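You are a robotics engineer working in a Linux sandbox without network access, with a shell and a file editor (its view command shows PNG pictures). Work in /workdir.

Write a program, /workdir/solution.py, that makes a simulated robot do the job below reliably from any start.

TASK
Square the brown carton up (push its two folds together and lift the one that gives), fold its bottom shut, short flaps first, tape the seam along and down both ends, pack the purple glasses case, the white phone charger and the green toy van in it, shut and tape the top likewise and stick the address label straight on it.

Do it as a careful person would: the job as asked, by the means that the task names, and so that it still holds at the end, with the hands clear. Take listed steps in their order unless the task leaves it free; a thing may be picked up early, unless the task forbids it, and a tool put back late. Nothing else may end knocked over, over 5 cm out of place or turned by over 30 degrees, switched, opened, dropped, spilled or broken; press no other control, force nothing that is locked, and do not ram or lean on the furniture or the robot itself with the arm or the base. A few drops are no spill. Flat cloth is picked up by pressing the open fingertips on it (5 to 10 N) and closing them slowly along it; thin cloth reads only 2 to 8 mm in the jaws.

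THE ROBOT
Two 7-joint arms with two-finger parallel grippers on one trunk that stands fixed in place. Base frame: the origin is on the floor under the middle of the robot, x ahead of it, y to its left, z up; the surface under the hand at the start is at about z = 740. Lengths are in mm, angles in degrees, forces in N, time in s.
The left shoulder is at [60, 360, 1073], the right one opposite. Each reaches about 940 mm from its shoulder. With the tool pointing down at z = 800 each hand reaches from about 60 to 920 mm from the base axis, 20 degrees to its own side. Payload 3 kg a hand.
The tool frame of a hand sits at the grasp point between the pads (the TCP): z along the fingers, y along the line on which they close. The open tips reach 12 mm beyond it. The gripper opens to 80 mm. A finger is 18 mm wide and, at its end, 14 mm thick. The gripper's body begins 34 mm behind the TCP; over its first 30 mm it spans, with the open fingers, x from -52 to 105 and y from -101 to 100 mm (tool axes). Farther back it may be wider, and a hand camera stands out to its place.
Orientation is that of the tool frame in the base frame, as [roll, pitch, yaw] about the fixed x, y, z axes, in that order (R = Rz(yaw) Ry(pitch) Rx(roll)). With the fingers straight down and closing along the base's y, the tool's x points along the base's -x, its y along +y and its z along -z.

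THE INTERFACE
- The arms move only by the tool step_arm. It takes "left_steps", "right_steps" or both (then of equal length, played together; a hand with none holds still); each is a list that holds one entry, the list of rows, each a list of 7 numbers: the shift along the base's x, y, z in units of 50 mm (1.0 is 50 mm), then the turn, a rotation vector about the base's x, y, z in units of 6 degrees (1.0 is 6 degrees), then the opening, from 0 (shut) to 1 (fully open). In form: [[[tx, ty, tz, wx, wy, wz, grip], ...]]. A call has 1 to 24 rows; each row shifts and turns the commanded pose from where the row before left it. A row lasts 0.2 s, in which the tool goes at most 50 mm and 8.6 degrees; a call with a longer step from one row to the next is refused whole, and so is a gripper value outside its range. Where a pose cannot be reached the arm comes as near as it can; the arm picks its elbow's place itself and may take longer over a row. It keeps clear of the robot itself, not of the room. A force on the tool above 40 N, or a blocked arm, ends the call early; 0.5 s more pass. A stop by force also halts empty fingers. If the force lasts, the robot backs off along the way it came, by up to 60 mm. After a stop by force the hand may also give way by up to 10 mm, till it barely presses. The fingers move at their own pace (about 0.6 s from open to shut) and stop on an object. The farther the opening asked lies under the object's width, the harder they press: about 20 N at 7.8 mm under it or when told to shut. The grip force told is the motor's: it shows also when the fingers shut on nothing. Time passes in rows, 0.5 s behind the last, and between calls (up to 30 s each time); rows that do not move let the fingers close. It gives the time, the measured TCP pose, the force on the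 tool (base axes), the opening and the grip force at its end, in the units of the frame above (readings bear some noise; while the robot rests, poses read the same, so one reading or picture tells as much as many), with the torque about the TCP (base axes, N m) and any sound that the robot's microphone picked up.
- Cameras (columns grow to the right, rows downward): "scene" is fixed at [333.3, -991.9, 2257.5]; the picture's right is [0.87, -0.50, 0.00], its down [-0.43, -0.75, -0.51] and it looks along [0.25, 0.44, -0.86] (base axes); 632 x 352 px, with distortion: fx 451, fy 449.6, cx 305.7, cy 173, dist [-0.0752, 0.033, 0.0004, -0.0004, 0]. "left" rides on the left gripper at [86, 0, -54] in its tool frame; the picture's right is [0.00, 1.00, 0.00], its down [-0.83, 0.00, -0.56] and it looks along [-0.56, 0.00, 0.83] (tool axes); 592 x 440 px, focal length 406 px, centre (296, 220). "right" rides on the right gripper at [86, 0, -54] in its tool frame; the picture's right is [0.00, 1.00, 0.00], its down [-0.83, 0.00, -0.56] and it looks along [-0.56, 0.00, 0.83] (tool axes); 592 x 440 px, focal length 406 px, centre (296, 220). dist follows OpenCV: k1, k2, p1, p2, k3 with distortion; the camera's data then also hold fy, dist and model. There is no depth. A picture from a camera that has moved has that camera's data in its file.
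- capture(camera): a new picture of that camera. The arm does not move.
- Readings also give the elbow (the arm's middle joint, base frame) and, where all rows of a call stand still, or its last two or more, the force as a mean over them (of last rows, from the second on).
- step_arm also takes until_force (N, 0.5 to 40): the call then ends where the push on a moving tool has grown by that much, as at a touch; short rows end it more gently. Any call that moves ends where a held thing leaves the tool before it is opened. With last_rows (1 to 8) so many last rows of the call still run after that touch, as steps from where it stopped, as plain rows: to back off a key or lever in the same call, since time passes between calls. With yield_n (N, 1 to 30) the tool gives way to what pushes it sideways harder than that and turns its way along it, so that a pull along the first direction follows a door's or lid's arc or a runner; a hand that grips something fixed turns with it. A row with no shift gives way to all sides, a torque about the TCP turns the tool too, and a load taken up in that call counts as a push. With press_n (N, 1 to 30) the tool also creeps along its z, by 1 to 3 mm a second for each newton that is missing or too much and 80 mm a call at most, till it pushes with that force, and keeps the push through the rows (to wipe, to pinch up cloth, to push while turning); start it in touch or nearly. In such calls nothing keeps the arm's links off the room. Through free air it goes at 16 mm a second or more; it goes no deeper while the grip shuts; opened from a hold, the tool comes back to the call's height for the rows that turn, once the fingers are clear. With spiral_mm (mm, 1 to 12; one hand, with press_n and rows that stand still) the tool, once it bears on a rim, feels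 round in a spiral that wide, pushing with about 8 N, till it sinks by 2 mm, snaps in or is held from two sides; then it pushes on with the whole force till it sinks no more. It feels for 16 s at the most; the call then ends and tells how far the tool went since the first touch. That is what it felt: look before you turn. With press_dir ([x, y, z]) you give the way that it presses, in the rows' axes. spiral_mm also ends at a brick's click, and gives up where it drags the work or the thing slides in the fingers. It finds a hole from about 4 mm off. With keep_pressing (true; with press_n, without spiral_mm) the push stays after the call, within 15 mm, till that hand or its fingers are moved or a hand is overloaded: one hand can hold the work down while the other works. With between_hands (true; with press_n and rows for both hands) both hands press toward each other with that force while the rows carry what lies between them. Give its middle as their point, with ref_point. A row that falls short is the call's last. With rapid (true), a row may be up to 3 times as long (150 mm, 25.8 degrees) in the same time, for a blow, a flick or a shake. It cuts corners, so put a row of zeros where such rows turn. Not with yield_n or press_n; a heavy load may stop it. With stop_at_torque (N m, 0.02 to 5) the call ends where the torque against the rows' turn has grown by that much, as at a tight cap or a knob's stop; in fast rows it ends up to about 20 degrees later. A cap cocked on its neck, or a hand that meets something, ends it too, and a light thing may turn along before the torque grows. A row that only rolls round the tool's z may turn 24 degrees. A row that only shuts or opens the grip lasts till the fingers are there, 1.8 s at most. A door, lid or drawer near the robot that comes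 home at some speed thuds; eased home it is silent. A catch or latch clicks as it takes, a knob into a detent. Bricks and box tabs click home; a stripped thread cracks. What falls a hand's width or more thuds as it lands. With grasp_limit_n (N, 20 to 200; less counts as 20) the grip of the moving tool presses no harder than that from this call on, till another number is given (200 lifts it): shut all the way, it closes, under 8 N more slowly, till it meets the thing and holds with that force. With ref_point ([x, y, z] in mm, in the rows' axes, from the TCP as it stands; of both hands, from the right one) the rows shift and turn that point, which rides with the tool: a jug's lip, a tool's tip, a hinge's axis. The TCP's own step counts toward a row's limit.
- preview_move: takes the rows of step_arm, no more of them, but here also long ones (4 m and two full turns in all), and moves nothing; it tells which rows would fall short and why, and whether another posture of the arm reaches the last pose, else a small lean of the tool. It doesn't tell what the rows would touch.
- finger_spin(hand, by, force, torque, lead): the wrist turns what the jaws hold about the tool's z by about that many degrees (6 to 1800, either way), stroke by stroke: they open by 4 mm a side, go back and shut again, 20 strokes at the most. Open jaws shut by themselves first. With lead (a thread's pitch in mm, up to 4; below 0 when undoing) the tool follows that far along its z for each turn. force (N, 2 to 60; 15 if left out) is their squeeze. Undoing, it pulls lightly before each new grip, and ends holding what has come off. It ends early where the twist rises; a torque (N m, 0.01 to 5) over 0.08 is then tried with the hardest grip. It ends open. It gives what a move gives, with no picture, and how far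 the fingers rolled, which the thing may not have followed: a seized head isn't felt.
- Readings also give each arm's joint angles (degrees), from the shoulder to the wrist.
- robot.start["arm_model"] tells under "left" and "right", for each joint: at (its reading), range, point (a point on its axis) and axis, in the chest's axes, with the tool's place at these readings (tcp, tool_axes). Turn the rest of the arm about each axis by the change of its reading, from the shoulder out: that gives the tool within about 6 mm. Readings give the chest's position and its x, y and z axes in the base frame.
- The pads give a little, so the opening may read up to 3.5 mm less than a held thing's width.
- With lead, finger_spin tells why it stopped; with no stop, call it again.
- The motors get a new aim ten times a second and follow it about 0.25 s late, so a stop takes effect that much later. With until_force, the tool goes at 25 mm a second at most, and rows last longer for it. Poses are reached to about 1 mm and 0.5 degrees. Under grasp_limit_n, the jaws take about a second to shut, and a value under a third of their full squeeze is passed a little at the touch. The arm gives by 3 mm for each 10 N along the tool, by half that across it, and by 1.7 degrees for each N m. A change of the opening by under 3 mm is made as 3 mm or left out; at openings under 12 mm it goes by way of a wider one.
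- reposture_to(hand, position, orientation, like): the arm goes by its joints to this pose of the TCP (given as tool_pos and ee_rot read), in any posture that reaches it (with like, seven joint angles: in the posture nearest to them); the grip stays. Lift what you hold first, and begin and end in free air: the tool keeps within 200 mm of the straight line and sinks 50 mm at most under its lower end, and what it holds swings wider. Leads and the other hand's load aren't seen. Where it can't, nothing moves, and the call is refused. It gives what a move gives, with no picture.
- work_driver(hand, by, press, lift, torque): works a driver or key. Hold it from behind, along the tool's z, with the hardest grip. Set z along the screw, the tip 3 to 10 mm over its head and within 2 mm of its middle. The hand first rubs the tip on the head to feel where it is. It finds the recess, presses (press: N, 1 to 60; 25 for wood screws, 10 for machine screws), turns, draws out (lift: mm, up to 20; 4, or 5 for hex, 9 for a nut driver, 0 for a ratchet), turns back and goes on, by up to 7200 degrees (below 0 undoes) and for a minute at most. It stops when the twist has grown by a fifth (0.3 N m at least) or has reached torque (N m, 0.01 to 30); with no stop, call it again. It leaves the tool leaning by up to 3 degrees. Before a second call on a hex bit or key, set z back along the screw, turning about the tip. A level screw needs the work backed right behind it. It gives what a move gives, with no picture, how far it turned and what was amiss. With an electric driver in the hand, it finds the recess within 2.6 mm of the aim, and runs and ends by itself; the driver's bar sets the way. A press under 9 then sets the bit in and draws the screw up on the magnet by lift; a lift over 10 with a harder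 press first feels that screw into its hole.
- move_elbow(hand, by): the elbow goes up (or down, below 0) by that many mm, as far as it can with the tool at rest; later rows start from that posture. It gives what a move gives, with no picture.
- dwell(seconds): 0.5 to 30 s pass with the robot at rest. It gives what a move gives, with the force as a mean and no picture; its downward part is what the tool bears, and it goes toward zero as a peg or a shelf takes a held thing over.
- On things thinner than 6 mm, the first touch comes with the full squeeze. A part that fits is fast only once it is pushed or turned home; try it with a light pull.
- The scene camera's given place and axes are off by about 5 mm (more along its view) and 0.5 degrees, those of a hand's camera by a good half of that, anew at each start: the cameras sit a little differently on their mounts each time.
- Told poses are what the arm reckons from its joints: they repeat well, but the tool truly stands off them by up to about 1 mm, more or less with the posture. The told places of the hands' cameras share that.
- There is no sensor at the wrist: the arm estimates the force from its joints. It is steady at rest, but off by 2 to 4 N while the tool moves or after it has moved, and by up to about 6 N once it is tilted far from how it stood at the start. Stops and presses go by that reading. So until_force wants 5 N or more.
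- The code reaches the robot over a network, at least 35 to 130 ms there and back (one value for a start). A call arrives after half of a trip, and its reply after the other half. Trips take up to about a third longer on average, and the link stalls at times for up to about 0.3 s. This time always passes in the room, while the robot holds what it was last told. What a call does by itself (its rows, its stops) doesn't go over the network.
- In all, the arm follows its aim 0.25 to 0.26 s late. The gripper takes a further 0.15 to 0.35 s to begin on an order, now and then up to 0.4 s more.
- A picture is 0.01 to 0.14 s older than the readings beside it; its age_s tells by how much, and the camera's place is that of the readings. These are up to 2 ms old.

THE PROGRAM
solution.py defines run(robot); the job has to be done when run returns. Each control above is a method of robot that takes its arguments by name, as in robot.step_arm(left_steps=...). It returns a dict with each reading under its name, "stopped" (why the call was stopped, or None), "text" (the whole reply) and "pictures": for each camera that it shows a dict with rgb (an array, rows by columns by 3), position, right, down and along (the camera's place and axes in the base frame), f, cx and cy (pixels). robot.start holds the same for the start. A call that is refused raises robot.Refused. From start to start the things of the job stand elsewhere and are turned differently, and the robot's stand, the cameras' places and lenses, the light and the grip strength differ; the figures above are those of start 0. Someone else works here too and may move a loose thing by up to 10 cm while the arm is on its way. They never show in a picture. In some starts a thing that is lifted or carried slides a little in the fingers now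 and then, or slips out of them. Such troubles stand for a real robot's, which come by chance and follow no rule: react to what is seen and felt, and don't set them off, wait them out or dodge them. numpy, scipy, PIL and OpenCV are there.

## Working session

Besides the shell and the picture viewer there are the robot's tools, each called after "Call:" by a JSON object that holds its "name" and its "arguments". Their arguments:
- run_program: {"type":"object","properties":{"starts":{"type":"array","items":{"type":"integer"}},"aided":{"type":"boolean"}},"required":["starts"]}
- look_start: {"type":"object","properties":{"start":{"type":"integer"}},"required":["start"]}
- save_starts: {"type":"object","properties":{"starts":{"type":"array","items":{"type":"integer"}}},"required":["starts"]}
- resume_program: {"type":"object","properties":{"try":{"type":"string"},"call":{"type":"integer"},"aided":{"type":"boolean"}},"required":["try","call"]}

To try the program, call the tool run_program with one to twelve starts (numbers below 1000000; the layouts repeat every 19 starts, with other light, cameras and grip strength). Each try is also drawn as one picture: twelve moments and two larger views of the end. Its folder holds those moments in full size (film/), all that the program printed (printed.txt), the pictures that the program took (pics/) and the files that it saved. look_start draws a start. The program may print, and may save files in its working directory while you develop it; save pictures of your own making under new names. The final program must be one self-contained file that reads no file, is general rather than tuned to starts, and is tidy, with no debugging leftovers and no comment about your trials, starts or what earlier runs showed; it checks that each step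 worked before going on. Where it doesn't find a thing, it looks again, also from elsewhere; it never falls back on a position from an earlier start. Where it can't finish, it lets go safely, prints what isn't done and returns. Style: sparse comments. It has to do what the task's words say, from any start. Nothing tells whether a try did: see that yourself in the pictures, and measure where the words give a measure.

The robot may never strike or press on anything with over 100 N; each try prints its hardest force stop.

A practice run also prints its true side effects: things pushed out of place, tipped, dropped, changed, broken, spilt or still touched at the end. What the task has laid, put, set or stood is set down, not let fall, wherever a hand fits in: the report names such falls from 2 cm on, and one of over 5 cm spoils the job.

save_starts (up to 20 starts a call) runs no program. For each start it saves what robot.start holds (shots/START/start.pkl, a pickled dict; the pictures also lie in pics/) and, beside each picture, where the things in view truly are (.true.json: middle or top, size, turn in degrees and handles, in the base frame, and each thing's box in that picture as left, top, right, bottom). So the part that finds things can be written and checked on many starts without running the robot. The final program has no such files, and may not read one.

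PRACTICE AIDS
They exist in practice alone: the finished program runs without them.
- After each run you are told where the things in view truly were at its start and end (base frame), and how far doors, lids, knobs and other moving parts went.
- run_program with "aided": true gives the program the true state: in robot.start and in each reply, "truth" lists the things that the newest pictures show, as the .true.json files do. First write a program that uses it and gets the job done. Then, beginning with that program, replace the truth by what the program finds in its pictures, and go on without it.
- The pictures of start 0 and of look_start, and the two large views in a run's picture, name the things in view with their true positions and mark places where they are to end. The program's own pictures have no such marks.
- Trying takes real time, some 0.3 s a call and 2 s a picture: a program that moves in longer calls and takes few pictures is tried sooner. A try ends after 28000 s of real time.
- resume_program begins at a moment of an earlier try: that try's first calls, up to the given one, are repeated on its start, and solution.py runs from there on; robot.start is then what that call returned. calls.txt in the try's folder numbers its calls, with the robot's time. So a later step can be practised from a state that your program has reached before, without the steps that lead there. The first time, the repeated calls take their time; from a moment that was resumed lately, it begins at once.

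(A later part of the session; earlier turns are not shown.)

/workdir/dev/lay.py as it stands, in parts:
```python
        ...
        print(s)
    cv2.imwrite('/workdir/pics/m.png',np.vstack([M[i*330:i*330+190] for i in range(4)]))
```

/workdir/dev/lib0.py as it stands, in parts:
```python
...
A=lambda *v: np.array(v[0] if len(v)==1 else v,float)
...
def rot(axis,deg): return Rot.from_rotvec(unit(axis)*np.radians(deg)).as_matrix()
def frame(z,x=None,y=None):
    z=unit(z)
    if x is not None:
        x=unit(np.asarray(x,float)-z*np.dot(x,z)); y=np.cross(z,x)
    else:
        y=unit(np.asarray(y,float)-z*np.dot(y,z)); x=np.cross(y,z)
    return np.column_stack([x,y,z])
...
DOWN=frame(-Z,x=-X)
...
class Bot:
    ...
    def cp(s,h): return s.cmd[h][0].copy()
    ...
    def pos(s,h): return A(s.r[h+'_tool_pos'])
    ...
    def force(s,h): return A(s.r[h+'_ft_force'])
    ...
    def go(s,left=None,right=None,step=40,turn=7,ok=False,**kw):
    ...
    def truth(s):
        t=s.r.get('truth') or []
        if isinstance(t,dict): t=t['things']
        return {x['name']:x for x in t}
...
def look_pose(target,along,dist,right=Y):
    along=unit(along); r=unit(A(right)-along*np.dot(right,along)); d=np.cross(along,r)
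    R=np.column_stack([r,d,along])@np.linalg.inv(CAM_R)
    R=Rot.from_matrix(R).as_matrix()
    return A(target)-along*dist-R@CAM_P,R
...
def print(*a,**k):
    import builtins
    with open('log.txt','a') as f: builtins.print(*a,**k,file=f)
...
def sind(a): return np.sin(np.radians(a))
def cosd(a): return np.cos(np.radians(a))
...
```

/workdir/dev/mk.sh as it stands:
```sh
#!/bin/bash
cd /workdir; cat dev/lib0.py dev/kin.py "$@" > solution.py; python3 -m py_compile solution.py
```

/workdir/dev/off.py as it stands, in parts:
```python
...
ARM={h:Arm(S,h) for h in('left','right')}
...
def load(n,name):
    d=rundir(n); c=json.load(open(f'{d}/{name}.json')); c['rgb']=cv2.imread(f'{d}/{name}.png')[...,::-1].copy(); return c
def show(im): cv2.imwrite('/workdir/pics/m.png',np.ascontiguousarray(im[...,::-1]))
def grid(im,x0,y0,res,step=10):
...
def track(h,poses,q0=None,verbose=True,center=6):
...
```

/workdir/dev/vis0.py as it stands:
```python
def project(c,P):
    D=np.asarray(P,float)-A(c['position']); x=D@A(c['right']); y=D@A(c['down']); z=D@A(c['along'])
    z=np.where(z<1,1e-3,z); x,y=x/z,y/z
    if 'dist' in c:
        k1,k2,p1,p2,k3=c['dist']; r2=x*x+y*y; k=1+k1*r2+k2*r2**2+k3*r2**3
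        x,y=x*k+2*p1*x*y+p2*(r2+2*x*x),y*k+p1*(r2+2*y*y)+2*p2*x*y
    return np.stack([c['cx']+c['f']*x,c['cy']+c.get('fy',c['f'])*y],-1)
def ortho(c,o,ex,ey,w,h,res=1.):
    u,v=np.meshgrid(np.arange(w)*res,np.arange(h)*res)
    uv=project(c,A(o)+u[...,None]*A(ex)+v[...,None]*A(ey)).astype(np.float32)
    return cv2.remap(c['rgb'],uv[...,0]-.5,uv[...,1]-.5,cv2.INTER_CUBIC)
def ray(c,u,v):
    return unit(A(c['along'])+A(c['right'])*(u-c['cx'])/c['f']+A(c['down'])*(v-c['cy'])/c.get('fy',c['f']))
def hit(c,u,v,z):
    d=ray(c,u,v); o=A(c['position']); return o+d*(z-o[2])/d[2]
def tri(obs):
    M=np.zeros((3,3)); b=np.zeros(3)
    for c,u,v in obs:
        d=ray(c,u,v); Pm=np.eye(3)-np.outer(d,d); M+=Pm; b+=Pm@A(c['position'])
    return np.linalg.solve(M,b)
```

```bash
cd /workdir; ls -ld --time-style=full-iso runs/03[5-9]* runs/04*; for r in runs/03[5-9]* runs/04*; do echo $r; cut -c1-170 $r/log.txt; done
```

```text
drwxr-xr-x 4 agent agent 4096 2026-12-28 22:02:12.321849984 +0000 runs/035_start19
drwxr-xr-x 4 agent agent 4096 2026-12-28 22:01:37.349848706 +0000 runs/035_start22
drwxr-xr-x 4 agent agent 4096 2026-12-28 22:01:11.781847772 +0000 runs/035_start26
drwxr-xr-x 4 agent agent 4096 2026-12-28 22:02:10.489849918 +0000 runs/035_start32
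drwxr-xr-x 4 agent agent 4096 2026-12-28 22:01:21.425848124 +0000 runs/035_start33
drwxr-xr-x 4 agent agent 4096 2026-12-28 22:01:28.333848377 +0000 runs/035_start35
runs/035_start19
   note: ['left hand out of reach, approached as far as the arm can: row 7 (row 7: the arm is stretched; short by 5.0 mm and 2.0 degrees)']
a t20.1 L [826 139 928] [-0.7  0.  -0.5] R [ 722 -310  777] [-1.3  1.4  0.9]  W=2.0 f [ 734. -226.  742.] -98.0
touch t21.6 L [826 139 928] [0.2 0.7 0.3] R [ 723 -310  766] [-3.   1.3 -0.5]  W=2.0 f [ 735. -225.  742.] -98.0
press t22.4 L [825 139 929] [0.3 0.8 0.2] R [ 723 -310  766] [-5.7  1.1  5.2]  W=2.0 f [ 735. -225.  742.] -98.0
{'name': 'brown carton left wall', 'centre': [740.0, -191.0, 749.0], 'moves': 'turns', 'axis': [-0.99, 0.15, 0.0], 'pivot': [728.0, -275.0, 750.0], 'now': 2.0, 'shut_open
drag t23.7 L [826 139 929] [0.3 0.8 0.2] R [ 694 -300  766] [1.4 2.2 4.1]  W=2.0 f [ 713. -218.  742.] -100.0
{'name': 'brown carton left wall', 'centre': [719.0, -183.0, 749.0], 'moves': 'turns', 'axis': [-0.99, 0.17, 0.0], 'pivot': [705.0, -267.0, 750.0], 'now': 2.0, 'shut_open
turn t25.4 L [826 140 929] [0.3 0.8 0.2] R [ 693 -299  766] [-1.7  0.8  6.1]  W=2.0 f [ 710. -217.  742.] -98.0
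{'name': 'brown carton left wall', 'centre': [715.0, -182.0, 749.0], 'moves': 'turns', 'axis': [-0.99, 0.14, 0.0], 'pivot': [703.0, -267.0, 750.0], 'now': 2.0, 'shut_open
runs/035_start22
   note: ['left hand out of reach, approached as far as the arm can: row 5 (row 5: the arm is stretched; short by 19.0 mm and 6.0 degrees)']
a t22.0 L [822 118 923] [ 1.6 -1.9  0.2] R [ 735 -270  776] [-0.4 -0.2 -0.9]  W=2.0 f [ 735. -185.  742.] -90.0
touch t23.6 L [822 118 923] [ 1.2 -1.1 -0.2] R [ 735 -270  766] [-1.4 -1.   2. ]  W=2.0 f [ 735. -185.  742.] -90.0
press t24.4 L [822 118 923] [ 1.1 -1.1  0. ] R [ 735 -270  766] [-3.2 -1.1  6.6]  W=2.0 f [ 735. -185.  742.] -90.0
{'name': 'brown carton left wall', 'centre': [735.0, -150.0, 749.0], 'moves': 'turns', 'axis': [-1.0, 0.0, 0.0], 'pivot': [735.0, -235.0, 750.0], 'now': 2.0, 'shut_open':
drag t25.8 L [822 118 923] [ 1.3 -1.2 -0.1] R [ 707 -261  766] [2.6 0.  3.4]  W=2.0 f [ 716. -179.  742.] -92.0
{'name': 'brown carton left wall', 'centre': [717.0, -144.0, 749.0], 'moves': 'turns', 'axis': [-1.0, 0.03, 0.0], 'pivot': [714.0, -229.0, 750.0], 'now': 2.0, 'shut_open'
turn t27.6 L [822 118 923] [ 1.2 -1.3 -0.2] R [ 707 -260  766] [ 0.8 -1.6  4. ]  W=2.0 f [ 714. -178.  742.] -93.0
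{'name': 'brown carton left wall', 'centre': [716.0, -143.0, 749.0], 'moves': 'turns', 'axis': [-1.0, 0.06, 0.0], 'pivot': [712.0, -228.0, 750.0], 'now': 2.0, 'shut_open'
runs/035_start26
   note: ['left hand out of reach, approached as far as the arm can: row 2 (row 2: the arm is stretched; short by 13.0 mm and 1.0 degrees)']
a t16.1 L [816  93 916] [-0.7 -1.5 -1.1] R [ 701 -298  777] [ 1.2 -0.2 -3.3]  W=2.0 f [ 725. -216.  742.] -107.0
touch t17.7 L [816  94 916] [-1.  -2.1  0.4] R [ 700 -298  766] [-1.7 -0.1 -1.5]  W=2.0 f [ 725. -216.  742.] -107.0
press t18.5 L [815  94 916] [-0.8 -2.1  0.3] R [ 701 -298  766] [-3.7  0.1  3.3]  W=2.0 f [ 725. -216.  742.] -107.0
{'name': 'brown carton left wall', 'centre': [736.0, -183.0, 749.0], 'moves': 'turns', 'axis': [-0.96, 0.29, 0.0], 'pivot': [711.0, -264.0, 750.0], 'now': 2.0, 'shut_open
drag t19.9 L [816  94 916] [-0.8 -1.9  0.3] R [ 672 -288  766] [3.9 0.5 2.5]  W=2.0 f [ 707. -210.  742.] -108.0
{'name': 'brown carton left wall', 'centre': [718.0, -177.0, 749.0], 'moves': 'turns', 'axis': [-0.95, 0.32, 0.0], 'pivot': [691.0, -258.0, 750.0], 'now': 2.0, 'shut_open
turn t21.6 L [816  94 916] [-0.9 -1.4  0.2] R [ 672 -287  766] [-0.8  1.8  2.3]  W=2.0 f [ 706. -210.  742.] -108.0
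{'name': 'brown carton left wall', 'centre': [717.0, -177.0, 749.0], 'moves': 'turns', 'axis': [-0.95, 0.3, 0.0], 'pivot': [691.0, -258.0, 750.0], 'now': 2.0, 'shut_open'
runs/035_start32
a t17.3 L [761 100 953] [ 0.7 -0.1  0.5] R [ 706 -259  777] [-0.6 -0.7  0.4]  W=2.0 f [ 735. -180.  742.] -111.0
touch t18.9 L [761 100 953] [ 0.6 -1.2 -0.1] R [ 705 -258  765] [ 0.5 -2.5  0.7]  W=2.0 f [ 735. -179.  742.] -111.0
press t19.7 L [761 100 953] [ 0.7 -1.1 -0.1] R [ 705 -258  765] [-2.4 -2.9  6.7]  W=2.0 f [ 735. -179.  742.] -111.0
{'name': 'brown carton left wall', 'centre': [748.0, -147.0, 749.0], 'moves': 'turns', 'axis': [-0.94, 0.35, 0.0], 'pivot': [718.0, -226.0, 750.0], 'now': 2.0, 'shut_open
drag t21.0 L [761 100 953] [ 1.  -2.  -0.8] R [ 677 -249  765] [ 2.5 -3.2  4.2]  W=2.0 f [ 712. -172.  742.] -111.0
{'name': 'brown carton left wall', 'centre': [725.0, -139.0, 749.0], 'moves': 'turns', 'axis': [-0.93, 0.36, 0.0], 'pivot': [694.0, -218.0, 750.0], 'now': 2.0, 'shut_open
turn t22.6 L [761 100 953] [ 1.8 -1.8 -0.5] R [ 676 -248  765] [-0.8  0.1  4.9]  W=2.0 f [ 710. -171.  742.] -110.0
{'name': 'brown carton left wall', 'centre': [722.0, -138.0, 749.0], 'moves': 'turns', 'axis': [-0.94, 0.34, 0.0], 'pivot': [693.0, -218.0, 750.0], 'now': 2.0, 'shut_open
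runs/035_start33
   note: ['right hand out of reach, approached as far as the arm can: row 6 (row 6: the arm is stretched; short by 9.0 mm and 0.0 degrees)']
   note: ['left hand out of reach, approached as far as the arm can: row 3 (row 3: the arm is stretched; short by 3.0 mm and 2.0 degrees)']
a t17.5 L [854 243 904] [-1.2 -0.4  0.5] R [ 694 -204  778] [0.1 1.7 1. ]  W=2.0 f [ 687. -119.  742.] -85.0
touch t19.0 L [854 243 904] [ 0.  -1.2 -0.2] R [ 694 -204  766] [ 0.2  1.7 -0.3]  W=2.0 f [ 687. -119.  742.] -85.0
press t19.8 L [854 243 904] [ 0.  -1.  -0.2] R [ 694 -204  765] [-1.7  1.5  5.5]  W=2.0 f [ 687. -119.  742.] -85.0
{'name': 'brown carton left wall', 'centre': [684.0, -84.0, 749.0], 'moves': 'turns', 'axis': [-1.0, -0.08, 0.0], 'pivot': [691.0, -168.0, 750.0], 'now': 2.0, 'shut_open'
drag t21.2 L [854 243 904] [ 1.9 -0.7 -0.4] R [ 666 -195  765] [5.  0.5 6.6]  W=2.0 f [ 667. -110.  742.] -88.0
{'name': 'brown carton left wall', 'centre': [665.0, -75.0, 749.0], 'moves': 'turns', 'axis': [-1.0, -0.04, 0.0], 'pivot': [669.0, -160.0, 750.0], 'now': 2.0, 'shut_open'
turn t22.9 L [854 243 904] [ 1.8 -0.8 -0.7] R [ 665 -195  766] [-1.2  2.7  7.4]  W=2.0 f [ 667. -110.  742.] -88.0
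{'name': 'brown carton left wall', 'centre': [666.0, -75.0, 749.0], 'moves': 'turns', 'axis': [-1.0, -0.03, 0.0], 'pivot': [669.0, -160.0, 750.0], 'now': 2.0, 'shut_open'
runs/035_start35
   note: ['left hand out of reach, approached as far as the arm can: row 4 (row 4: the arm is stretched; short by 18.0 mm and 1.0 degrees)']
a t19.2 L [795  64 945] [-1.6  0.4  1.1] R [ 730 -303  778] [-1.   0.8 -0.3]  W=2.0 f [ 693. -227.  742.] -64.0
touch t20.8 L [796  64 945] [-0.1  1.   0.4] R [ 730 -304  766] [ 0.  -0.5  0.2]  W=2.0 f [ 693. -227.  742.] -64.0
press t21.6 L [795  64 945] [-0.1  1.   0.2] R [ 730 -304  765] [-2.4 -0.8  5.5]  W=2.0 f [ 693. -227.  742.] -64.0
{'name': 'brown carton left wall', 'centre': [678.0, -195.0, 749.0], 'moves': 'turns', 'axis': [-0.9, -0.44, 0.0], 'pivot': [715.0, -271.0, 750.0], 'now': 2.0, 'shut_open
drag t23.1 L [796  64 945] [-0.3  0.8  0.7] R [ 701 -294  765] [ 2.  -1.4  3.2]  W=2.0 f [ 669. -220.  742.] -63.0
{'name': 'brown carton left wall', 'centre': [654.0, -188.0, 749.0], 'moves': 'turns', 'axis': [-0.89, -0.45, 0.0], 'pivot': [692.0, -264.0, 750.0], 'now': 2.0, 'shut_ope
turn t25.0 L [796  64 945] [-0.2  0.7  0.7] R [ 701 -294  765] [1.3 0.7 4.6]  W=2.0 f [ 669. -220.  742.] -64.0
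{'name': 'brown carton left wall', 'centre': [653.0, -188.0, 749.0], 'moves': 'turns', 'axis': [-0.9, -0.44, 0.0], 'pivot': [690.0, -265.0, 750.0], 'now': 2.0, 'shut_open
runs/04*ls: cannot access 'runs/04*': No such file or directory
cut: 'runs/04*/log.txt': No such file or directory
```

```bash
cd /workdir
cat > dev/mm.py <<'E'
import sys,glob,os
from PIL import Image,ImageDraw
# usage: mm.py cols scale glob...
os.path.exists("/workdir/pics/m.png") and os.remove("/workdir/pics/m.png")
cols=int(sys.argv[1]); sc=float(sys.argv[2]); fs=[]
for n in sys.argv[3:]: fs+=sorted(glob.glob(f'/workdir/runs/{n}.png'))
ims=[Image.open(f).convert('RGB') for f in fs]
w=int(max(i.width for i in ims)*sc); h=int(max(i.height for i in ims)*sc)
M=Image.new('RGB',(w*cols,h*((len(ims)+cols-1)//cols)))
for j,(f,im) in enumerate(zip(fs,ims)):
    im=im.resize((int(im.width*sc),int(im.height*sc)),Image.LANCZOS); ImageDraw.Draw(im).text((3,3),f[14:-4].replace('start',''),fill=(255,255,0))
    M.paste(im,(w*(j%cols),h*(j//cols)))
M.save('/workdir/pics/m.png'); print(len(ims),M.size)
E
python3 dev/mm.py 6 0.42 '035*/L1' '035*/R1' '035*/R2' '035*/R3' '035*/L2'
```

```text
30 (1488, 920)
```

View /workdir/pics/m.png

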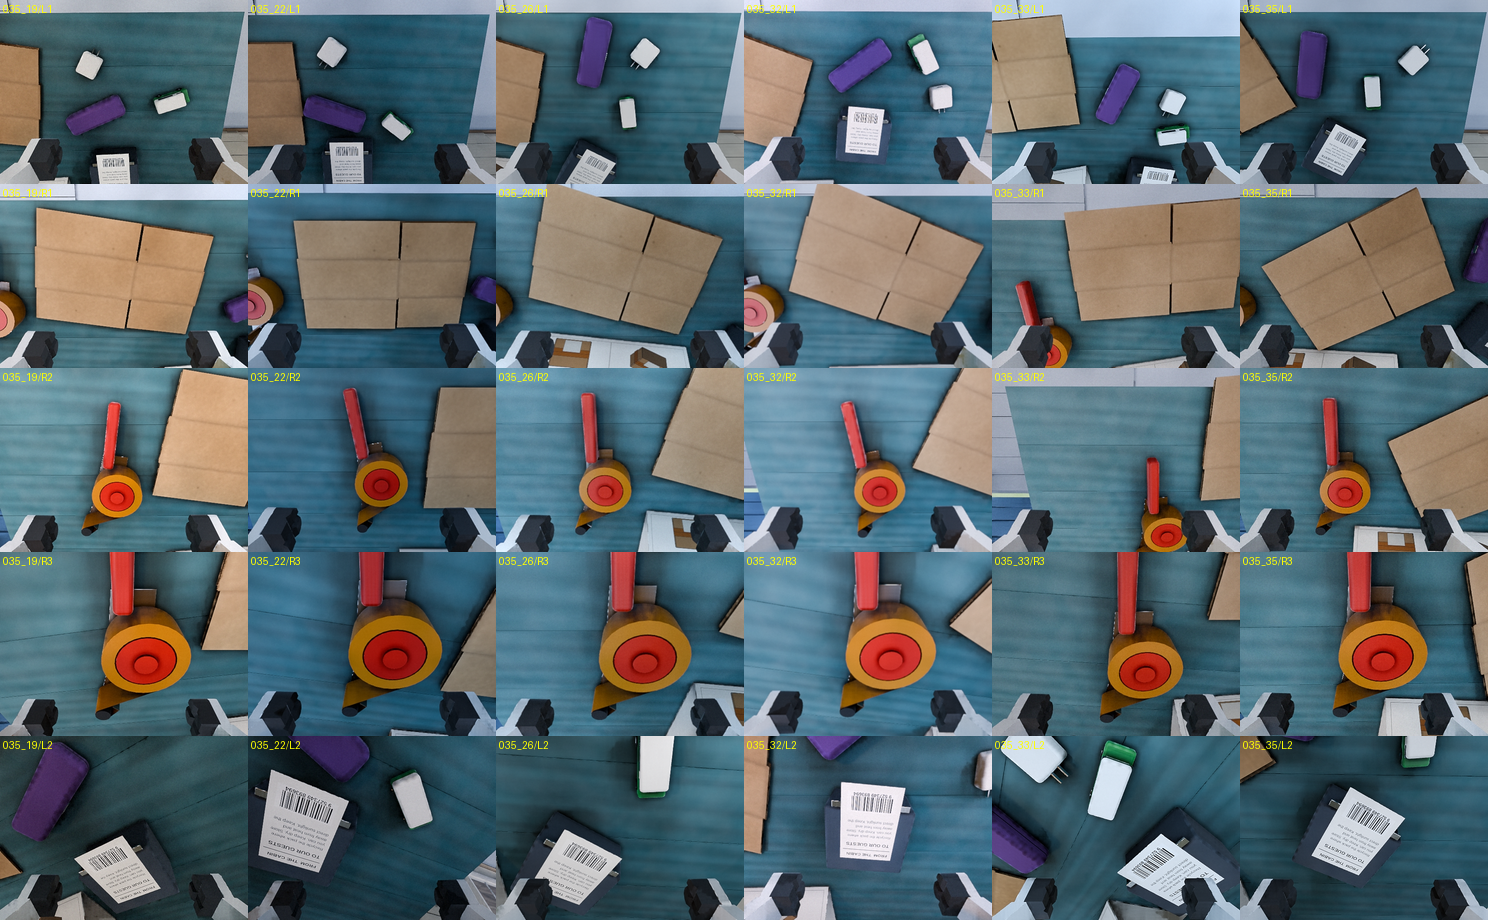

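```bash
cd /workdir; python3 - <<'E'
exec(open('dev/off.py').read())
def L(s,n):
    c=json.load(open(f'runs/035_start{s}/{n}.json')); c['rgb']=cv2.imread(f'runs/035_start{s}/{n}.png')[...,::-1].copy(); return c
rows=[]
for n,k,z in(('I0','purple glasses case',776),('I1','white phone charger',768),('I2','green toy van',778)):
    r=[]
    for s in (19,22,26,32,33,35):
        c=L(s,n); t=c['truth'][k]; G=rot(Z,t['yaw']); o=A(*t['centre'][:2],z)
        res=.8 if n=='I0' else .55
        r.append(grid(ortho(c,o-G@A(120*res,120*res,0),G@X,G@Y,240,240,res),-120*res,-120*res,res,20))
    rows.append(np.hstack(r))
show(np.vstack(rows))
print({k:v for k,v in c['truth'].items() if 'feeder' in k or 'leaf' in k}, L(35,'R2')['truth'].get('carton leaflet'),L(35,'L2')['truth'].get('label feeder'))
E
```

```text
{'label feeder': {'name': 'label feeder', 'centre': [866.0, 40.0, 777.0], 'size': [120.0, 118.0, 75.0], 'yaw': -120.0, 'tilt': 0, 'foot_top_z': [740.0, 815.0]}} None {'name': 'label feeder', 'centre': [866.0, 40.0, 777.0], 'size': [120.0, 118.0, 75.0], 'yaw': -120.0, 'tilt': 0, 'foot_top_z': [740.0, 815.0]}
```

View /workdir/pics/m.png

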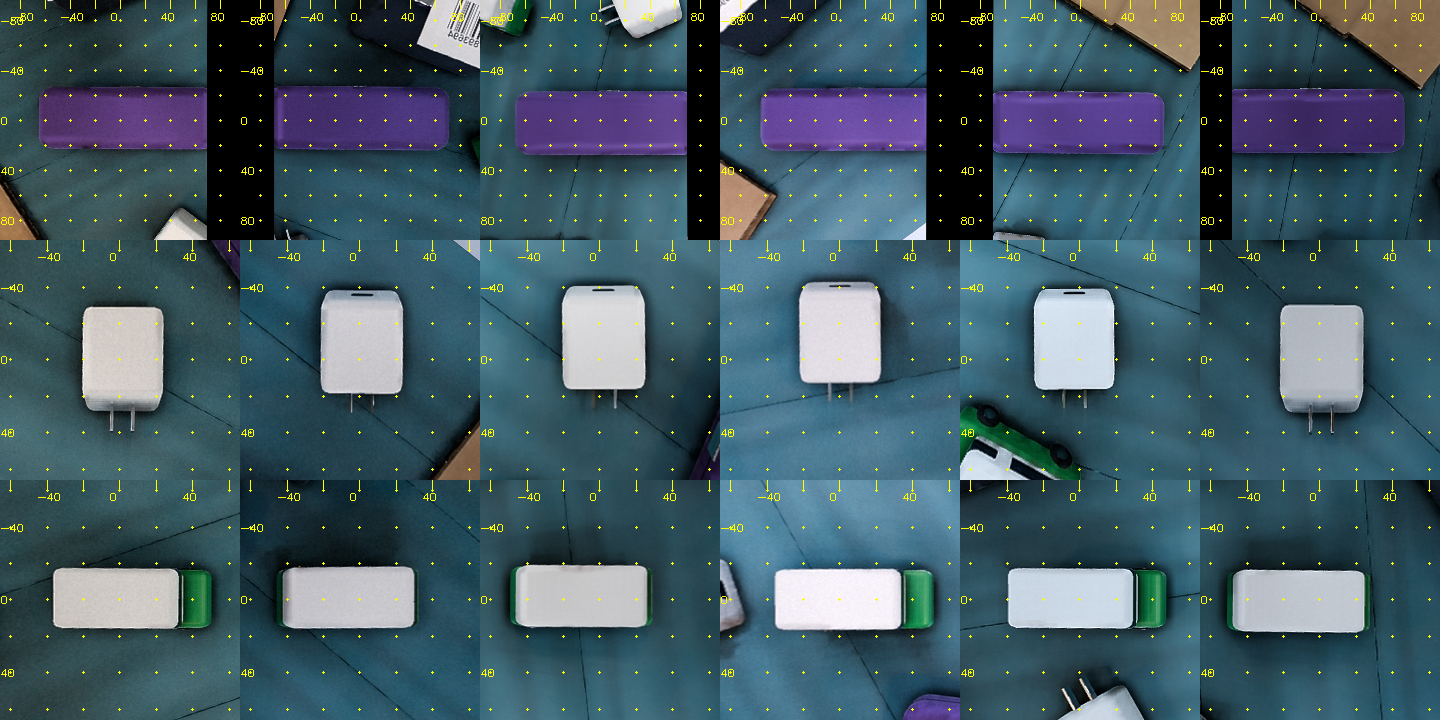

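```bash
cd /workdir; python3 - <<'E'
exec(open('dev/off.py').read())
for h in('left','right'):
    a=ARM[h]; print(h,a.lo,a.hi,a.ax.round(1).tolist())
def hand(psi): return frame(-Z,x=A(cosd(psi),sind(psi),0))
for p in ((700,150,800),(640,-82,800)):
  print('left',p)
  for seq in (range(180,-30,-30),range(180,420,30)):
    o=track('left',[(A(p),hand(s)) for s in seq],verbose=False); print([(s,int(q[6]),int(e)) for s,(q,e) in zip(seq,o)])
for z in (755,775,900,1000):
    for d in range(770,830,5):
        o=track('left',[(A(60+d*.8,360-d*.6,z),DOWN)],verbose=False)
        if o[0][1]>1: print(z,d); break
print('stand-up approach')
Ra=lambda a: frame(X*cosd(a)-Z*sind(a),x=-Y)
track('right',[(A(x,-379,z),Ra(45)) for x,z in((600,900),(560,900),(540,810),(520,810),(500,810),(480,810))])
print('turn over')
def roll(s,psi,tau):
    inn=-s*Y; c=rot(Y,psi)@-Z
    return frame(inn*cosd(tau)+c*sind(tau),x=c)
for h,s in(('left',1),('right',-1)):
    for sg in (1,):
        track(h,[(A(640,-110+s*160,1000),frame(-Z,x=s*Y))]+[(A(640,-110+s*102,z),roll(s,sg*psi,t)) for psi,t,z in((0,35,850),(0,35,900),(45,17,950),(90,0,950),(135,-15,930),(180,-25,860),(180,-25,818))])
print('label')
track('left',[(A(760,55,900),frame(-Z,x=Y))]+[(A(x,y,z),frame(X*cosd(a)-Z*sind(a),x=Y)) for x,y,z,a in((820,55,821,30),(905,202,821,30),(740,100,821,30),(700,55,900,50),(583,-153,860,55),(583,-243,860,55))])
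E
```

```text
left [-164.  -99. -164.    6. -164.  -33. -209.] [164.  99. 164. 174. 164. 179. 119.] [[0.0, 0.0, -1.0], [0.2, 1.0, 0.0], [-0.1, 0.0, -1.0], [0.3, 1.0, -0.0], [-0.8, 0.2, 0.6], [0.3, 1.0, -0.0], [0.0, 0.0, 1.0]]
right [-164.  -99. -164.    6. -164.  -33. -209.] [164.  99. 164. 174. 164. 179. 119.] [[0.0, 0.0, 1.0], [0.0, 1.0, 0.0], [-0.0, 0.0, 1.0], [0.0, 1.0, 0.0], [0.8, -0.0, -0.6], [0.0, 1.0, 0.0], [0.0, -0.0, -1.0]]
left (700, 150, 800)
[(180, 20, 0), (150, -5, 0), (120, -32, 0), (90, -58, 0), (60, -85, 0), (30, -113, 0), (0, -140, 0)]
[(180, 20, 0), (210, 46, 0), (240, 70, 0), (270, 91, 0), (300, 110, 0), (330, 118, 52), (360, 118, 183), (390, 118, 321)]
left (640, -82, 800)
[(180, 40, 0), (150, 13, 0), (120, -13, 0), (90, -41, 0), (60, -69, 0), (30, -97, 0), (0, -125, 0)]
[(180, 40, 0), (210, 66, 0), (240, 89, 0), (270, 109, 0), (300, 115, 42), (330, 118, 153), (360, 118, 290), (390, 118, 430)]
755 805
775 805
900 810
1000 800
stand-up approach
r [ 600. -379.  900.] [ -63   24   55  132 -149   12   38] err 0 margin 15
r [ 560. -379.  900.] [ -81   26   70  140 -148   16   32] err 0 margin 16
r [ 540. -379.  810.] [ -81   50   63  144 -156   33   20] err 0 margin 8
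r [ 520. -379.  810.] [ -86   52   65  147 -157   35   18] err 0 margin 7
r [ 500. -379.  810.] [ -90   53   66  151 -158   37   17] err 0 margin 6
r [ 480. -379.  810.] [ -94   54   67  154 -160   38   15] err 0 margin 4
turn over
l [ 640.   50. 1000.] [ 13  24  18  98  -8  60 -57] err 0 margin 75
l [640.  -8. 850.] [ -19   54   51  107   40   22 -114] err 0 margin 45
l [640.  -8. 900.] [ -20   47   53  109   42   25 -111] err 0 margin 52
l [640.  -8. 950.] [-24  52  52 101  53  53 -80] err 0 margin 47
l [640.  -8. 950.] [-27  53  53 106  76  51 -54] err 0 margin 46
l [640.  -8. 930.] [-24  47  54 111  89  36 -16] err 0 margin 52
l [640.  -8. 860.] [-11  48  39 105  69  37  45] err 0 margin 51
l [640.  -8. 818.] [ -9  53  38 102  69  37  42] err 0 margin 46
r [ 640. -270. 1000.] [  1  11   8 115  -2  54 -80] err 0 margin 59
r [ 640. -212.  850.] [ -20   35   24  114   58   51 -135] err 0 margin 60
r [ 640. -212.  900.] [ -21   29   25  116   58   54 -131] err 0 margin 58
r [ 640. -212.  950.] [-25  37  24 104  59  83 -90] err 0 margin 62
r [ 640. -212.  950.] [-28  37  24 111  75  83 -54] err 0 margin 62
r [ 640. -212.  930.] [-25  29  24 120  83  68 -12] err 0 margin 54
r [ 640. -212.  860.] [-17  36  18 112  67  62  38] err 0 margin 62
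r [ 640. -212.  818.] [-16  42  17 110  67  61  35] err 0 margin 57
label
l [760.  55. 900.] [ 13  52  17  67 -14  64 -60] err 0 margin 47
l [820.  55. 821.] [ 58  80 -62  79 -43 -14  20] err 0 margin 19
l [905. 202. 821.] [ 32  81 -52  61 -44 -16   6] err 0 margin 17
l [740. 100. 821.] [ 72  79 -63 108 -13 -28  -6] err 0 margin 5
l [700.  55. 900.] [ 52  36 -32 111 -41   2 -18] err 0 margin 35
l [ 583. -153.  860.] [ 65  43 -22  99 -35  21  -8] err 0 margin 54
l [ 583. -243.  860.] [ 64  53 -16  78 -30  33 -11] err 0 margin 46
```

```bash
cd /workdir
cat > dev/e4.py <<'E'
def run(robot):
    b=Bot(robot); T=b.truth(); L=T['address label']; c=A(L['centre'])
    th={55:45,97:35,43:60}[min((55,97,43),key=lambda y:abs(y-c[1]))]
    d=rot(Z,L['yaw']+90)@X; e=c-57*d
    def ori(d,a): return frame(d*cosd(a)-Z*sind(a),x=np.cross(Z,d))
    def lg(t):
        l=b.truth().get('address label',{}); print(t,'t%.1f'%b.r['clock'],b.pos('left'),b.force('left'),b.r['left_finger_gap'],{k:v for k,v in l.items() if k not in('box','name')})
    def cap(n): b.cap('right',n); lg(n)
    R=ori(d,th); p=e+14*d+1*Z-12*R[:,2]
    try:
        b.go(left=[(p-50*d+120*Z,R,36),(p-40*d,)],right=[look_pose(e,(.45,1,-.45),230,right=X)])
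        b.go(left=[(p,)],step=8); cap('a0')
        b.go(left=[(None,None,0,6)]); cap('a1')
        b.go(left=[(p-10*d+15*Z,)],step=4,ok=True); cap('a2')
        b.go(left=[(p-25*d+60*Z,)],step=6,ok=True); cap('a3')
        b.go(left=[(p-60*d+140*Z,)],step=10,ok=True); lg('off')
        R=ori(X,55); q=A(612,-130,753)
        b.go(right=[(b.cp('right')+A(0,-120,60),),look_pose(q+A(45,0,25),(.1,1,-.4),220,right=X)])
        b.go(left=[(q+150*Z,R),(q+100*Z,)],ok=True); cap('a4')
        for i,z in enumerate((70,45,26)):
            b.go(left=[(q+z*Z,)],step=5,ok=True); cap('a%d'%(5+i))
        b.go(left=[(None,None,14,4)],ok=True); cap('a8')
        b.go(left=[(b.cp('left')-25*X+3*Z,)],step=4,ok=True); cap('a9')
        b.go(left=[(b.cp('left')-20*X+60*Z,)],step=8,ok=True); cap('b0')
        b.go(left=[(q+A(70,0,90),DOWN,0),(q+A(70,0,25),)]); b.go(left=[(q+A(70,0,8),)],step=4); lg('press')
        b.go(left=[(q+A(15,0,8),)],step=6); lg('wipe'); b.go(left=[(q+A(15,0,90),)]); cap('b1')
    except Halt: pass
E
dev/mk.sh dev/e4.py
```

```text
(no output)
```

Call:
{"name": "run_program", "arguments": {"starts": [5,11,12], "aided": true}}

```text
start 5: the program ran to its end; ended at 5 s after 1 calls; force stops 0; side effects: post carton back is still touched; picture: runs/036_start5/film.png
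truly, at the start (base frame, mm): purple glasses case middle [750.0, 209.0, 758.0], turned 165.0 degrees; brown carton inside top [690.0, -185.0, 828.0], turned -90.0 degrees; white phone charger middle [586.0, 60.0, 754.0], turned -84.0 degrees; green toy van middle [751.0, -32.0, 759.0], turned 0.0 degrees; address label middle [875.0, 55.0, 815.0], turned -90.0 degrees; brown carton back bottom flap middle [641.0, -355.0, 752.0], turned to 0.0 degrees (shut 90.0, open 0.0); brown carton right bottom flap middle [645.0, -390.0, 745.0], turned to -0.0 degrees (shut 90.0, open 0.0); brown carton front bottom flap middle [641.0, -185.0, 742.0], turned to 0.0 degrees (shut 90.0, open 0.0); brown carton left bottom flap middle [645.0, -150.0, 749.0], turned to 0.0 degrees (shut 90.0, open 0.0); brown carton back wall middle [735.0, -355.0, 752.0], turned to 178.0 degrees (shut 90.0, open 0.0); label feeder middle [901.0, 55.0, 777.0], turned -90.0 degrees; brown carton right wall middle [735.0, -391.0, 745.0], turned to 2.0 degrees (shut 90.0, open 0.0); brown carton left wall middle [735.0, -150.0, 749.0], turned to 2.0 degrees (shut 90.0, open 0.0); brown carton back top flap middle [829.0, -355.0, 752.0], turned to 0.0 degrees (shut 90.0, open 0.0); brown carton right top flap middle [825.0, -390.0, 745.0], turned to -0.0 degrees (shut 90.0, open 0.0)
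truly, at the end (base frame, mm): purple glasses case middle [750.0, 209.0, 758.0], turned 165.0 degrees; white phone charger middle [586.0, 60.0, 754.0], turned -84.0 degrees; green toy van middle [751.0, -32.0, 759.0], turned 0.0 degrees; address label middle [875.0, 55.0, 815.0], turned -90.0 degrees; brown carton left wall middle [736.0, -149.0, 754.0], turned to 2.0 degrees (shut 90.0, open 0.0); brown carton left top flap middle [826.0, -149.0, 754.0], turned to -0.0 degrees (shut 90.0, open 0.0); label feeder middle [901.0, 55.0, 777.0], turned -90.0 degrees; brown carton front top flap middle [830.0, -184.0, 746.0], turned to 0.0 degrees (shut 90.0, open 0.0); brown carton left bottom flap middle [646.0, -149.0, 754.0], turned to -0.1 degrees (shut 90.0, open 0.0); brown carton front bottom flap middle [642.0, -184.0, 746.0], turned to 0.0 degrees (shut 90.0, open 0.0); brown carton back wall middle [736.0, -354.0, 750.0], turned to 178.0 degrees (shut 90.0, open 0.0); brown carton back top flap middle [830.0, -354.0, 750.0], turned to 0.0 degrees (shut 90.0, open 0.0); brown carton back bottom flap middle [642.0, -354.0, 750.0], turned to 0.0 degrees (shut 90.0, open 0.0); brown carton right wall middle [736.0, -389.0, 742.0], turned to 2.0 degrees (shut 90.0, open 0.0); brown carton right top flap middle [826.0, -389.0, 742.0], turned to 0.0 degrees (shut 90.0, open 0.0); brown carton right bottom flap middle [646.0, -389.0, 742.0], turned to 0.1 degrees (shut 90.0, open 0.0)
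truly, parts that move: brown carton back bottom flap turns from 90 (shut) to 0 (open) degrees: 0 at the start, 0 to 0 on the way, 0 at the end; brown carton right bottom flap turns from 90 (shut) to 0 (open) degrees: -0 at the start, -0 to 0.1 on the way, 0.1 at the end; brown carton front bottom flap turns from 90 (shut) to 0 (open) degrees: 0 at the start, 0 to 0 on the way, 0 at the end; brown carton left bottom flap turns from 90 (shut) to 0 (open) degrees: 0 at the start, -0.1 to 0 on the way, -0.1 at the end; brown carton back wall turns from 90 (shut) to 0 (open) degrees: 178 at the start, 178 to 178 on the way, 178 at the end; brown carton right wall turns from 90 (shut) to 0 (open) degrees: 2 at the start, 2 to 2 on the way, 2 at the end; brown carton left wall turns from 90 (shut) to 0 (open) degrees: 2 at the start, 2 to 2 on the way, 2 at the end; brown carton back top flap turns from 90 (shut) to 0 (open) degrees: 0 at the start, 0 to 0 on the way, 0 at the end

start 11: the program ran to its end; ended at 5 s after 1 calls; force stops 0; side effects: post carton back is still touched; picture: runs/036_start11/film.png
truly, at the start (base frame, mm): purple glasses case middle [647.0, 77.0, 758.0], turned -8.0 degrees; brown carton inside top [654.0, -120.0, 828.0], turned -100.0 degrees; white phone charger middle [618.0, 172.0, 754.0], turned -45.0 degrees; green toy van middle [703.0, 211.0, 759.0], turned -92.0 degrees; address label middle [885.0, 97.0, 815.0], turned -96.0 degrees; brown carton back bottom flap middle [576.0, -279.0, 752.0], turned to 0.0 degrees (shut 90.0, open 0.0); brown carton right bottom flap middle [574.0, -314.0, 745.0], turned to -0.0 degrees (shut 90.0, open 0.0); brown carton front bottom flap middle [606.0, -111.0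, 742.0], turned to 0.0 degrees (shut 90.0, open 0.0); brown carton left bottom flap middle [616.0, -77.0, 749.0], turned to 0.0 degrees (shut 90.0, open 0.0); brown carton back wall middle [669.0, -295.0, 752.0], turned to 178.0 degrees (shut 90.0, open 0.0); brown carton right wall middle [662.0, -330.0, 745.0], turned to 2.0 degrees (shut 90.0, open 0.0); brown carton left wall middle [704.0, -93.0, 749.0], turned to 2.0 degrees (shut 90.0, open 0.0); brown carton back top flap middle [761.0, -311.0, 752.0], turned to 0.0 degrees (shut 90.0, open 0.0); brown carton right top flap middle [751.0, -345.0, 745.0], turned to -0.0 degrees (shut 90.0, open 0.0); brown carton front top flap middle [791.0, -144.0, 742.0], turned to 0.0 degrees (shut 90.0, open 0.0); brown carton left top flap middle [793.0, -109.0, 749.0], turned to 0.0 degrees (shut 90.0, open 0.0)
truly, at the end (base frame, mm): purple glasses case middle [647.0, 77.0, 758.0], turned -8.0 degrees; white phone charger middle [618.0, 172.0, 754.0], turned -45.0 degrees; green toy van middle [703.0, 211.0, 759.0], turned -92.0 degrees; address label middle [885.0, 97.0, 815.0], turned -96.0 degrees; brown carton left top flap middle [799.0, -108.0, 754.0], turned to -0.1 degrees (shut 90.0, open 0.0); brown carton front top flap middle [797.0, -143.0, 746.0], turned to 0.1 degrees (shut 90.0, open 0.0); label feeder middle [911.0, 94.0, 777.0], turned -96.0 degrees; brown carton left bottom flap middle [622.0, -75.0, 754.0], turned to -0.1 degrees (shut 90.0, open 0.0); brown carton front bottom flap middle [612.0, -108.0, 746.0], turned to 0.1 degrees (shut 90.0, open 0.0); brown carton back top flap middle [766.0, -310.0, 750.0], turned to 0.0 degrees (shut 90.0, open 0.0); brown carton back wall middle [673.0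, -293.0, 750.0], turned to 178.0 degrees (shut 90.0, open 0.0); brown carton back bottom flap middle [581.0, -276.0, 750.0], turned to 0.0 degrees (shut 90.0, open 0.0); brown carton right top flap middle [755.0, -343.0, 742.0], turned to 0.3 degrees (shut 90.0, open 0.0); brown carton right wall middle [667.0, -327.0, 742.0], turned to 2.0 degrees (shut 90.0, open 0.0); brown carton right bottom flap middle [579.0, -311.0, 742.0], turned to 0.1 degrees (shut 90.0, open 0.0); carton leaflet middle [1099.0, -262.0, 873.0], turned -89.0 degrees
truly, parts that move: brown carton back bottom flap turns from 90 (shut) to 0 (open) degrees: 0 at the start, 0 to 0 on the way, 0 at the end; brown carton right bottom flap turns from 90 (shut) to 0 (open) degrees: -0 at the start, -0 to 0.1 on the way, 0.1 at the end; brown carton front bottom flap turns from 90 (shut) to 0 (open) degrees: 0 at the start, 0 to 0.1 on the way, 0.1 at the end; brown carton left bottom flap turns from 90 (shut) to 0 (open) degrees: 0 at the start, -0.1 to 0 on the way, -0.1 at the end; brown carton back wall turns from 90 (shut) to 0 (open) degrees: 178 at the start, 178 to 178 on the way, 178 at the end; brown carton right wall turns from 90 (shut) to 0 (open) degrees: 2 at the start, 2 to 2 on the way, 2 at the end; brown carton left wall turns from 90 (shut) to 0 (open) degrees: 2 at the start, 2 to 2 on the way, 2 at the end; brown carton back top flap turns from 90 (shut) to 0 (open) degrees: 0 at the start, 0 to 0 on the way, 0 at the end

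start 12: the program ran to its end; ended at 5 s after 1 calls; force stops 0; side effects: post carton back is still touched; picture: runs/036_start12/film.png
truly, at the start (base frame, mm): brown carton middle [670.0, -220.0, 742.0], turned -92.0 degrees; purple glasses case middle [660.0, -13.0, 758.0], turned 12.0 degrees; brown carton inside top [626.0, -218.0, 828.0], turned -92.0 degrees; white phone charger middle [681.0, 91.0, 754.0], turned 157.0 degrees; green toy van middle [654.0, 221.0, 759.0], turned -148.0 degrees; address label middle [864.0, 43.0, 815.0], turned -73.0 degrees; brown carton back bottom flap middle [569.0, -385.0, 752.0], turned to 0.0 degrees (shut 90.0, open 0.0); brown carton back wall middle [663.0, -389.0, 752.0], turned to 178.0 degrees (shut 90.0, open 0.0); brown carton right bottom flap middle [571.0, -420.0, 745.0], turned to -0.0 degrees (shut 90.0, open 0.0); brown carton right wall middle [661.0, -425.0, 745.0], turned to 2.0 degrees (shut 90.0, open 0.0); brown carton front bottom flap middle [576.0, -215.0, 742.0], turned to 0.0 degrees (shut 90.0, open 0.0); brown carton left bottom flap middle [582.0, -181.0, 749.0], turned to 0.0 degrees (shut 90.0, open 0.0); brown carton back top flap middle [756.0, -393.0, 752.0], turned to 0.0 degrees (shut 90.0, open 0.0); brown carton left wall middle [672.0, -184.0, 749.0], turned to 2.0 degrees (shut 90.0, open 0.0); brown carton right top flap middle [751.0, -428.0, 745.0], turned to -0.0 degrees (shut 90.0, open 0.0); brown carton front top flap middle [764.0, -224.0, 742.0], turned to 0.0 degrees (shut 90.0, open 0.0)
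truly, at the end (base frame, mm): brown carton middle [675.0, -215.0, 745.0], turned -93.0 degrees; purple glasses case middle [660.0, -13.0, 758.0], turned 12.0 degrees; white phone charger middle [681.0, 91.0, 754.0], turned 157.0 degrees; green toy van middle [654.0, 221.0, 759.0], turned -148.0 degrees; address label middle [864.0, 43.0, 815.0], turned -73.0 degrees; brown carton left top flap middle [767.0, -185.0, 753.0], turned to -0.1 degrees (shut 90.0, open 0.0); label feeder middle [889.0, 51.0, 777.0], turned -73.0 degrees; brown carton left wall middle [677.0, -180.0, 753.0], turned to 2.0 degrees (shut 90.0, open 0.0); brown carton front top flap middle [769.0, -221.0, 745.0], turned to 0.1 degrees (shut 90.0, open 0.0); brown carton left bottom flap middle [587.0, -175.0, 753.0], turned to -0.1 degrees (shut 90.0, open 0.0); brown carton front bottom flap middle [581.0, -209.0, 745.0], turned to 0.1 degrees (shut 90.0, open 0.0); brown carton back top flap middle [759.0, -390.0, 750.0], turned to 0.0 degrees (shut 90.0, open 0.0); brown carton back wall middle [665.0, -385.0, 750.0], turned to 178.0 degrees (shut 90.0, open 0.0); brown carton right top flap middle [753.0, -425.0, 743.0], turned to 0.0 degrees (shut 90.0, open 0.0); brown carton right wall middle [663.0, -420.0, 743.0], turned to 2.0 degrees (shut 90.0, open 0.0); brown carton back bottom flap middle [571.0, -379.0, 750.0], turned to 0.0 degrees (shut 90.0, open 0.0)
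truly, parts that move: brown carton back bottom flap turns from 90 (shut) to 0 (open) degrees: 0 at the start, 0 to 0 on the way, 0 at the end; brown carton back wall turns from 90 (shut) to 0 (open) degrees: 178 at the start, 178 to 178 on the way, 178 at the end; brown carton right bottom flap turns from 90 (shut) to 0 (open) degrees: -0 at the start, -0 to -0 on the way, -0 at the end; brown carton right wall turns from 90 (shut) to 0 (open) degrees: 2 at the start, 2 to 2 on the way, 2 at the end; brown carton front bottom flap turns from 90 (shut) to 0 (open) degrees: 0 at the start, 0 to 0.1 on the way, 0.1 at the end; brown carton left bottom flap turns from 90 (shut) to 0 (open) degrees: 0 at the start, -0.1 to 0 on the way, -0.1 at the end; brown carton back top flap turns from 90 (shut) to 0 (open) degrees: 0 at the start, 0 to 0 on the way, 0 at the end; brown carton left wall turns from 90 (shut) to 0 (open) degrees: 2 at the start, 2 to 2 on the way, 2 at the end
```

```bash
cd /workdir; for r in runs/036*; do echo $r; cut -c1-220 $r/log.txt; done; python3 dev/mm.py 6 0.42 '036*t5/[ab]?' '036*t11/[ab]?' '036*t12/[ab]?'
```

```text
runs/036_start11
   note: ['the right wrist leant on something, up to 16 N']
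   stopped: stopped in row 20 (right hand): the arm was blocked (hand on something outside); the commanded pose is now the measured one
HALT t4.5 L [788 107 866] [-0.5 -1.8 -3.1] R [770 -37 835] [-1.9  0.4  0.4]  W=2.0 f [ 654. -116.  746.] -100.40771131249006
runs/036_start12
   note: ['the right wrist leant on something, up to 28 N']
   stopped: stopped in row 19 (right hand): the arm was blocked (hand on something outside); the commanded pose is now the measured one
HALT t4.6 L [778  18 827] [-0.2 -0.2  0.9] R [ 762 -112  841] [-0.1  0.8 -3.9]  W=2.0 f [ 675. -215.  744.] -93.0
runs/036_start5
   note: ['the right wrist leant on something, up to 22 N']
   stopped: stopped in row 19 (right hand): the arm was blocked (hand on something outside); the commanded pose is now the measured one
HALT t4.6 L [783  56 835] [1.1 2.7 0.1] R [763 -82 835] [ 2.7 -2.5 -0.6]  W=2.0 f [ 686. -184.  746.] -90.0Traceback (most recent call last):
  File "/workdir/dev/mm.py", line 8, in <module>
    w=int(max(i.width for i in ims)*sc); h=int(max(i.height for i in ims)*sc)
          ~~~^^^^^^^^^^^^^^^^^^^^^^
ValueError: max() iterable argument is empty
```

View /workdir/pics/m.png

```text
The path /workdir/pics/m.png does not exist. Please provide a valid path.
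```

```bash
cd /workdir; sed -i 's/230,right=X)/230,right=-X)/; s/220,right=X)/220,right=-X)/' dev/e4.py; python3 - <<'E'
exec(open('dev/off.py').read())
track('right',[look_pose((818,55,815),(.45,1,-.45),230,right=-X),look_pose(A(612,-130,753)+A(45,0,25),(.1,1,-.4),220,right=-X)])
track('right',[look_pose((818,55,815),(.45,1,-.9),230,right=X),look_pose(A(612,-130,753)+A(45,0,25),(.1,1,-.9),220,right=X)])
E
```

```text
r [766.  -43.8 904.3] [  2  44  26  94  12  18 -66] err 0 margin 51
r [ 645.3 -232.3  862.9] [ -38   35   46  122   20   27 -102] err 0 margin 52
r [774.5 -68.9 871.6] [-6 56 22 85 92 57 26] err 0 margin 43
r [ 647.6 -251.5  832.4] [-22  47  15 106  74  78  27] err 0 margin 52
```

```bash
cd /workdir; sed -i 's/look_pose(e,(.45,1,-.45),230/look_pose(e,(.45,1,-.35),270/; s/(.1,1,-.4),220/(.1,1,-.3),260/' dev/e4.py; dev/mk.sh dev/e4.py
```

```text
(no output)
```

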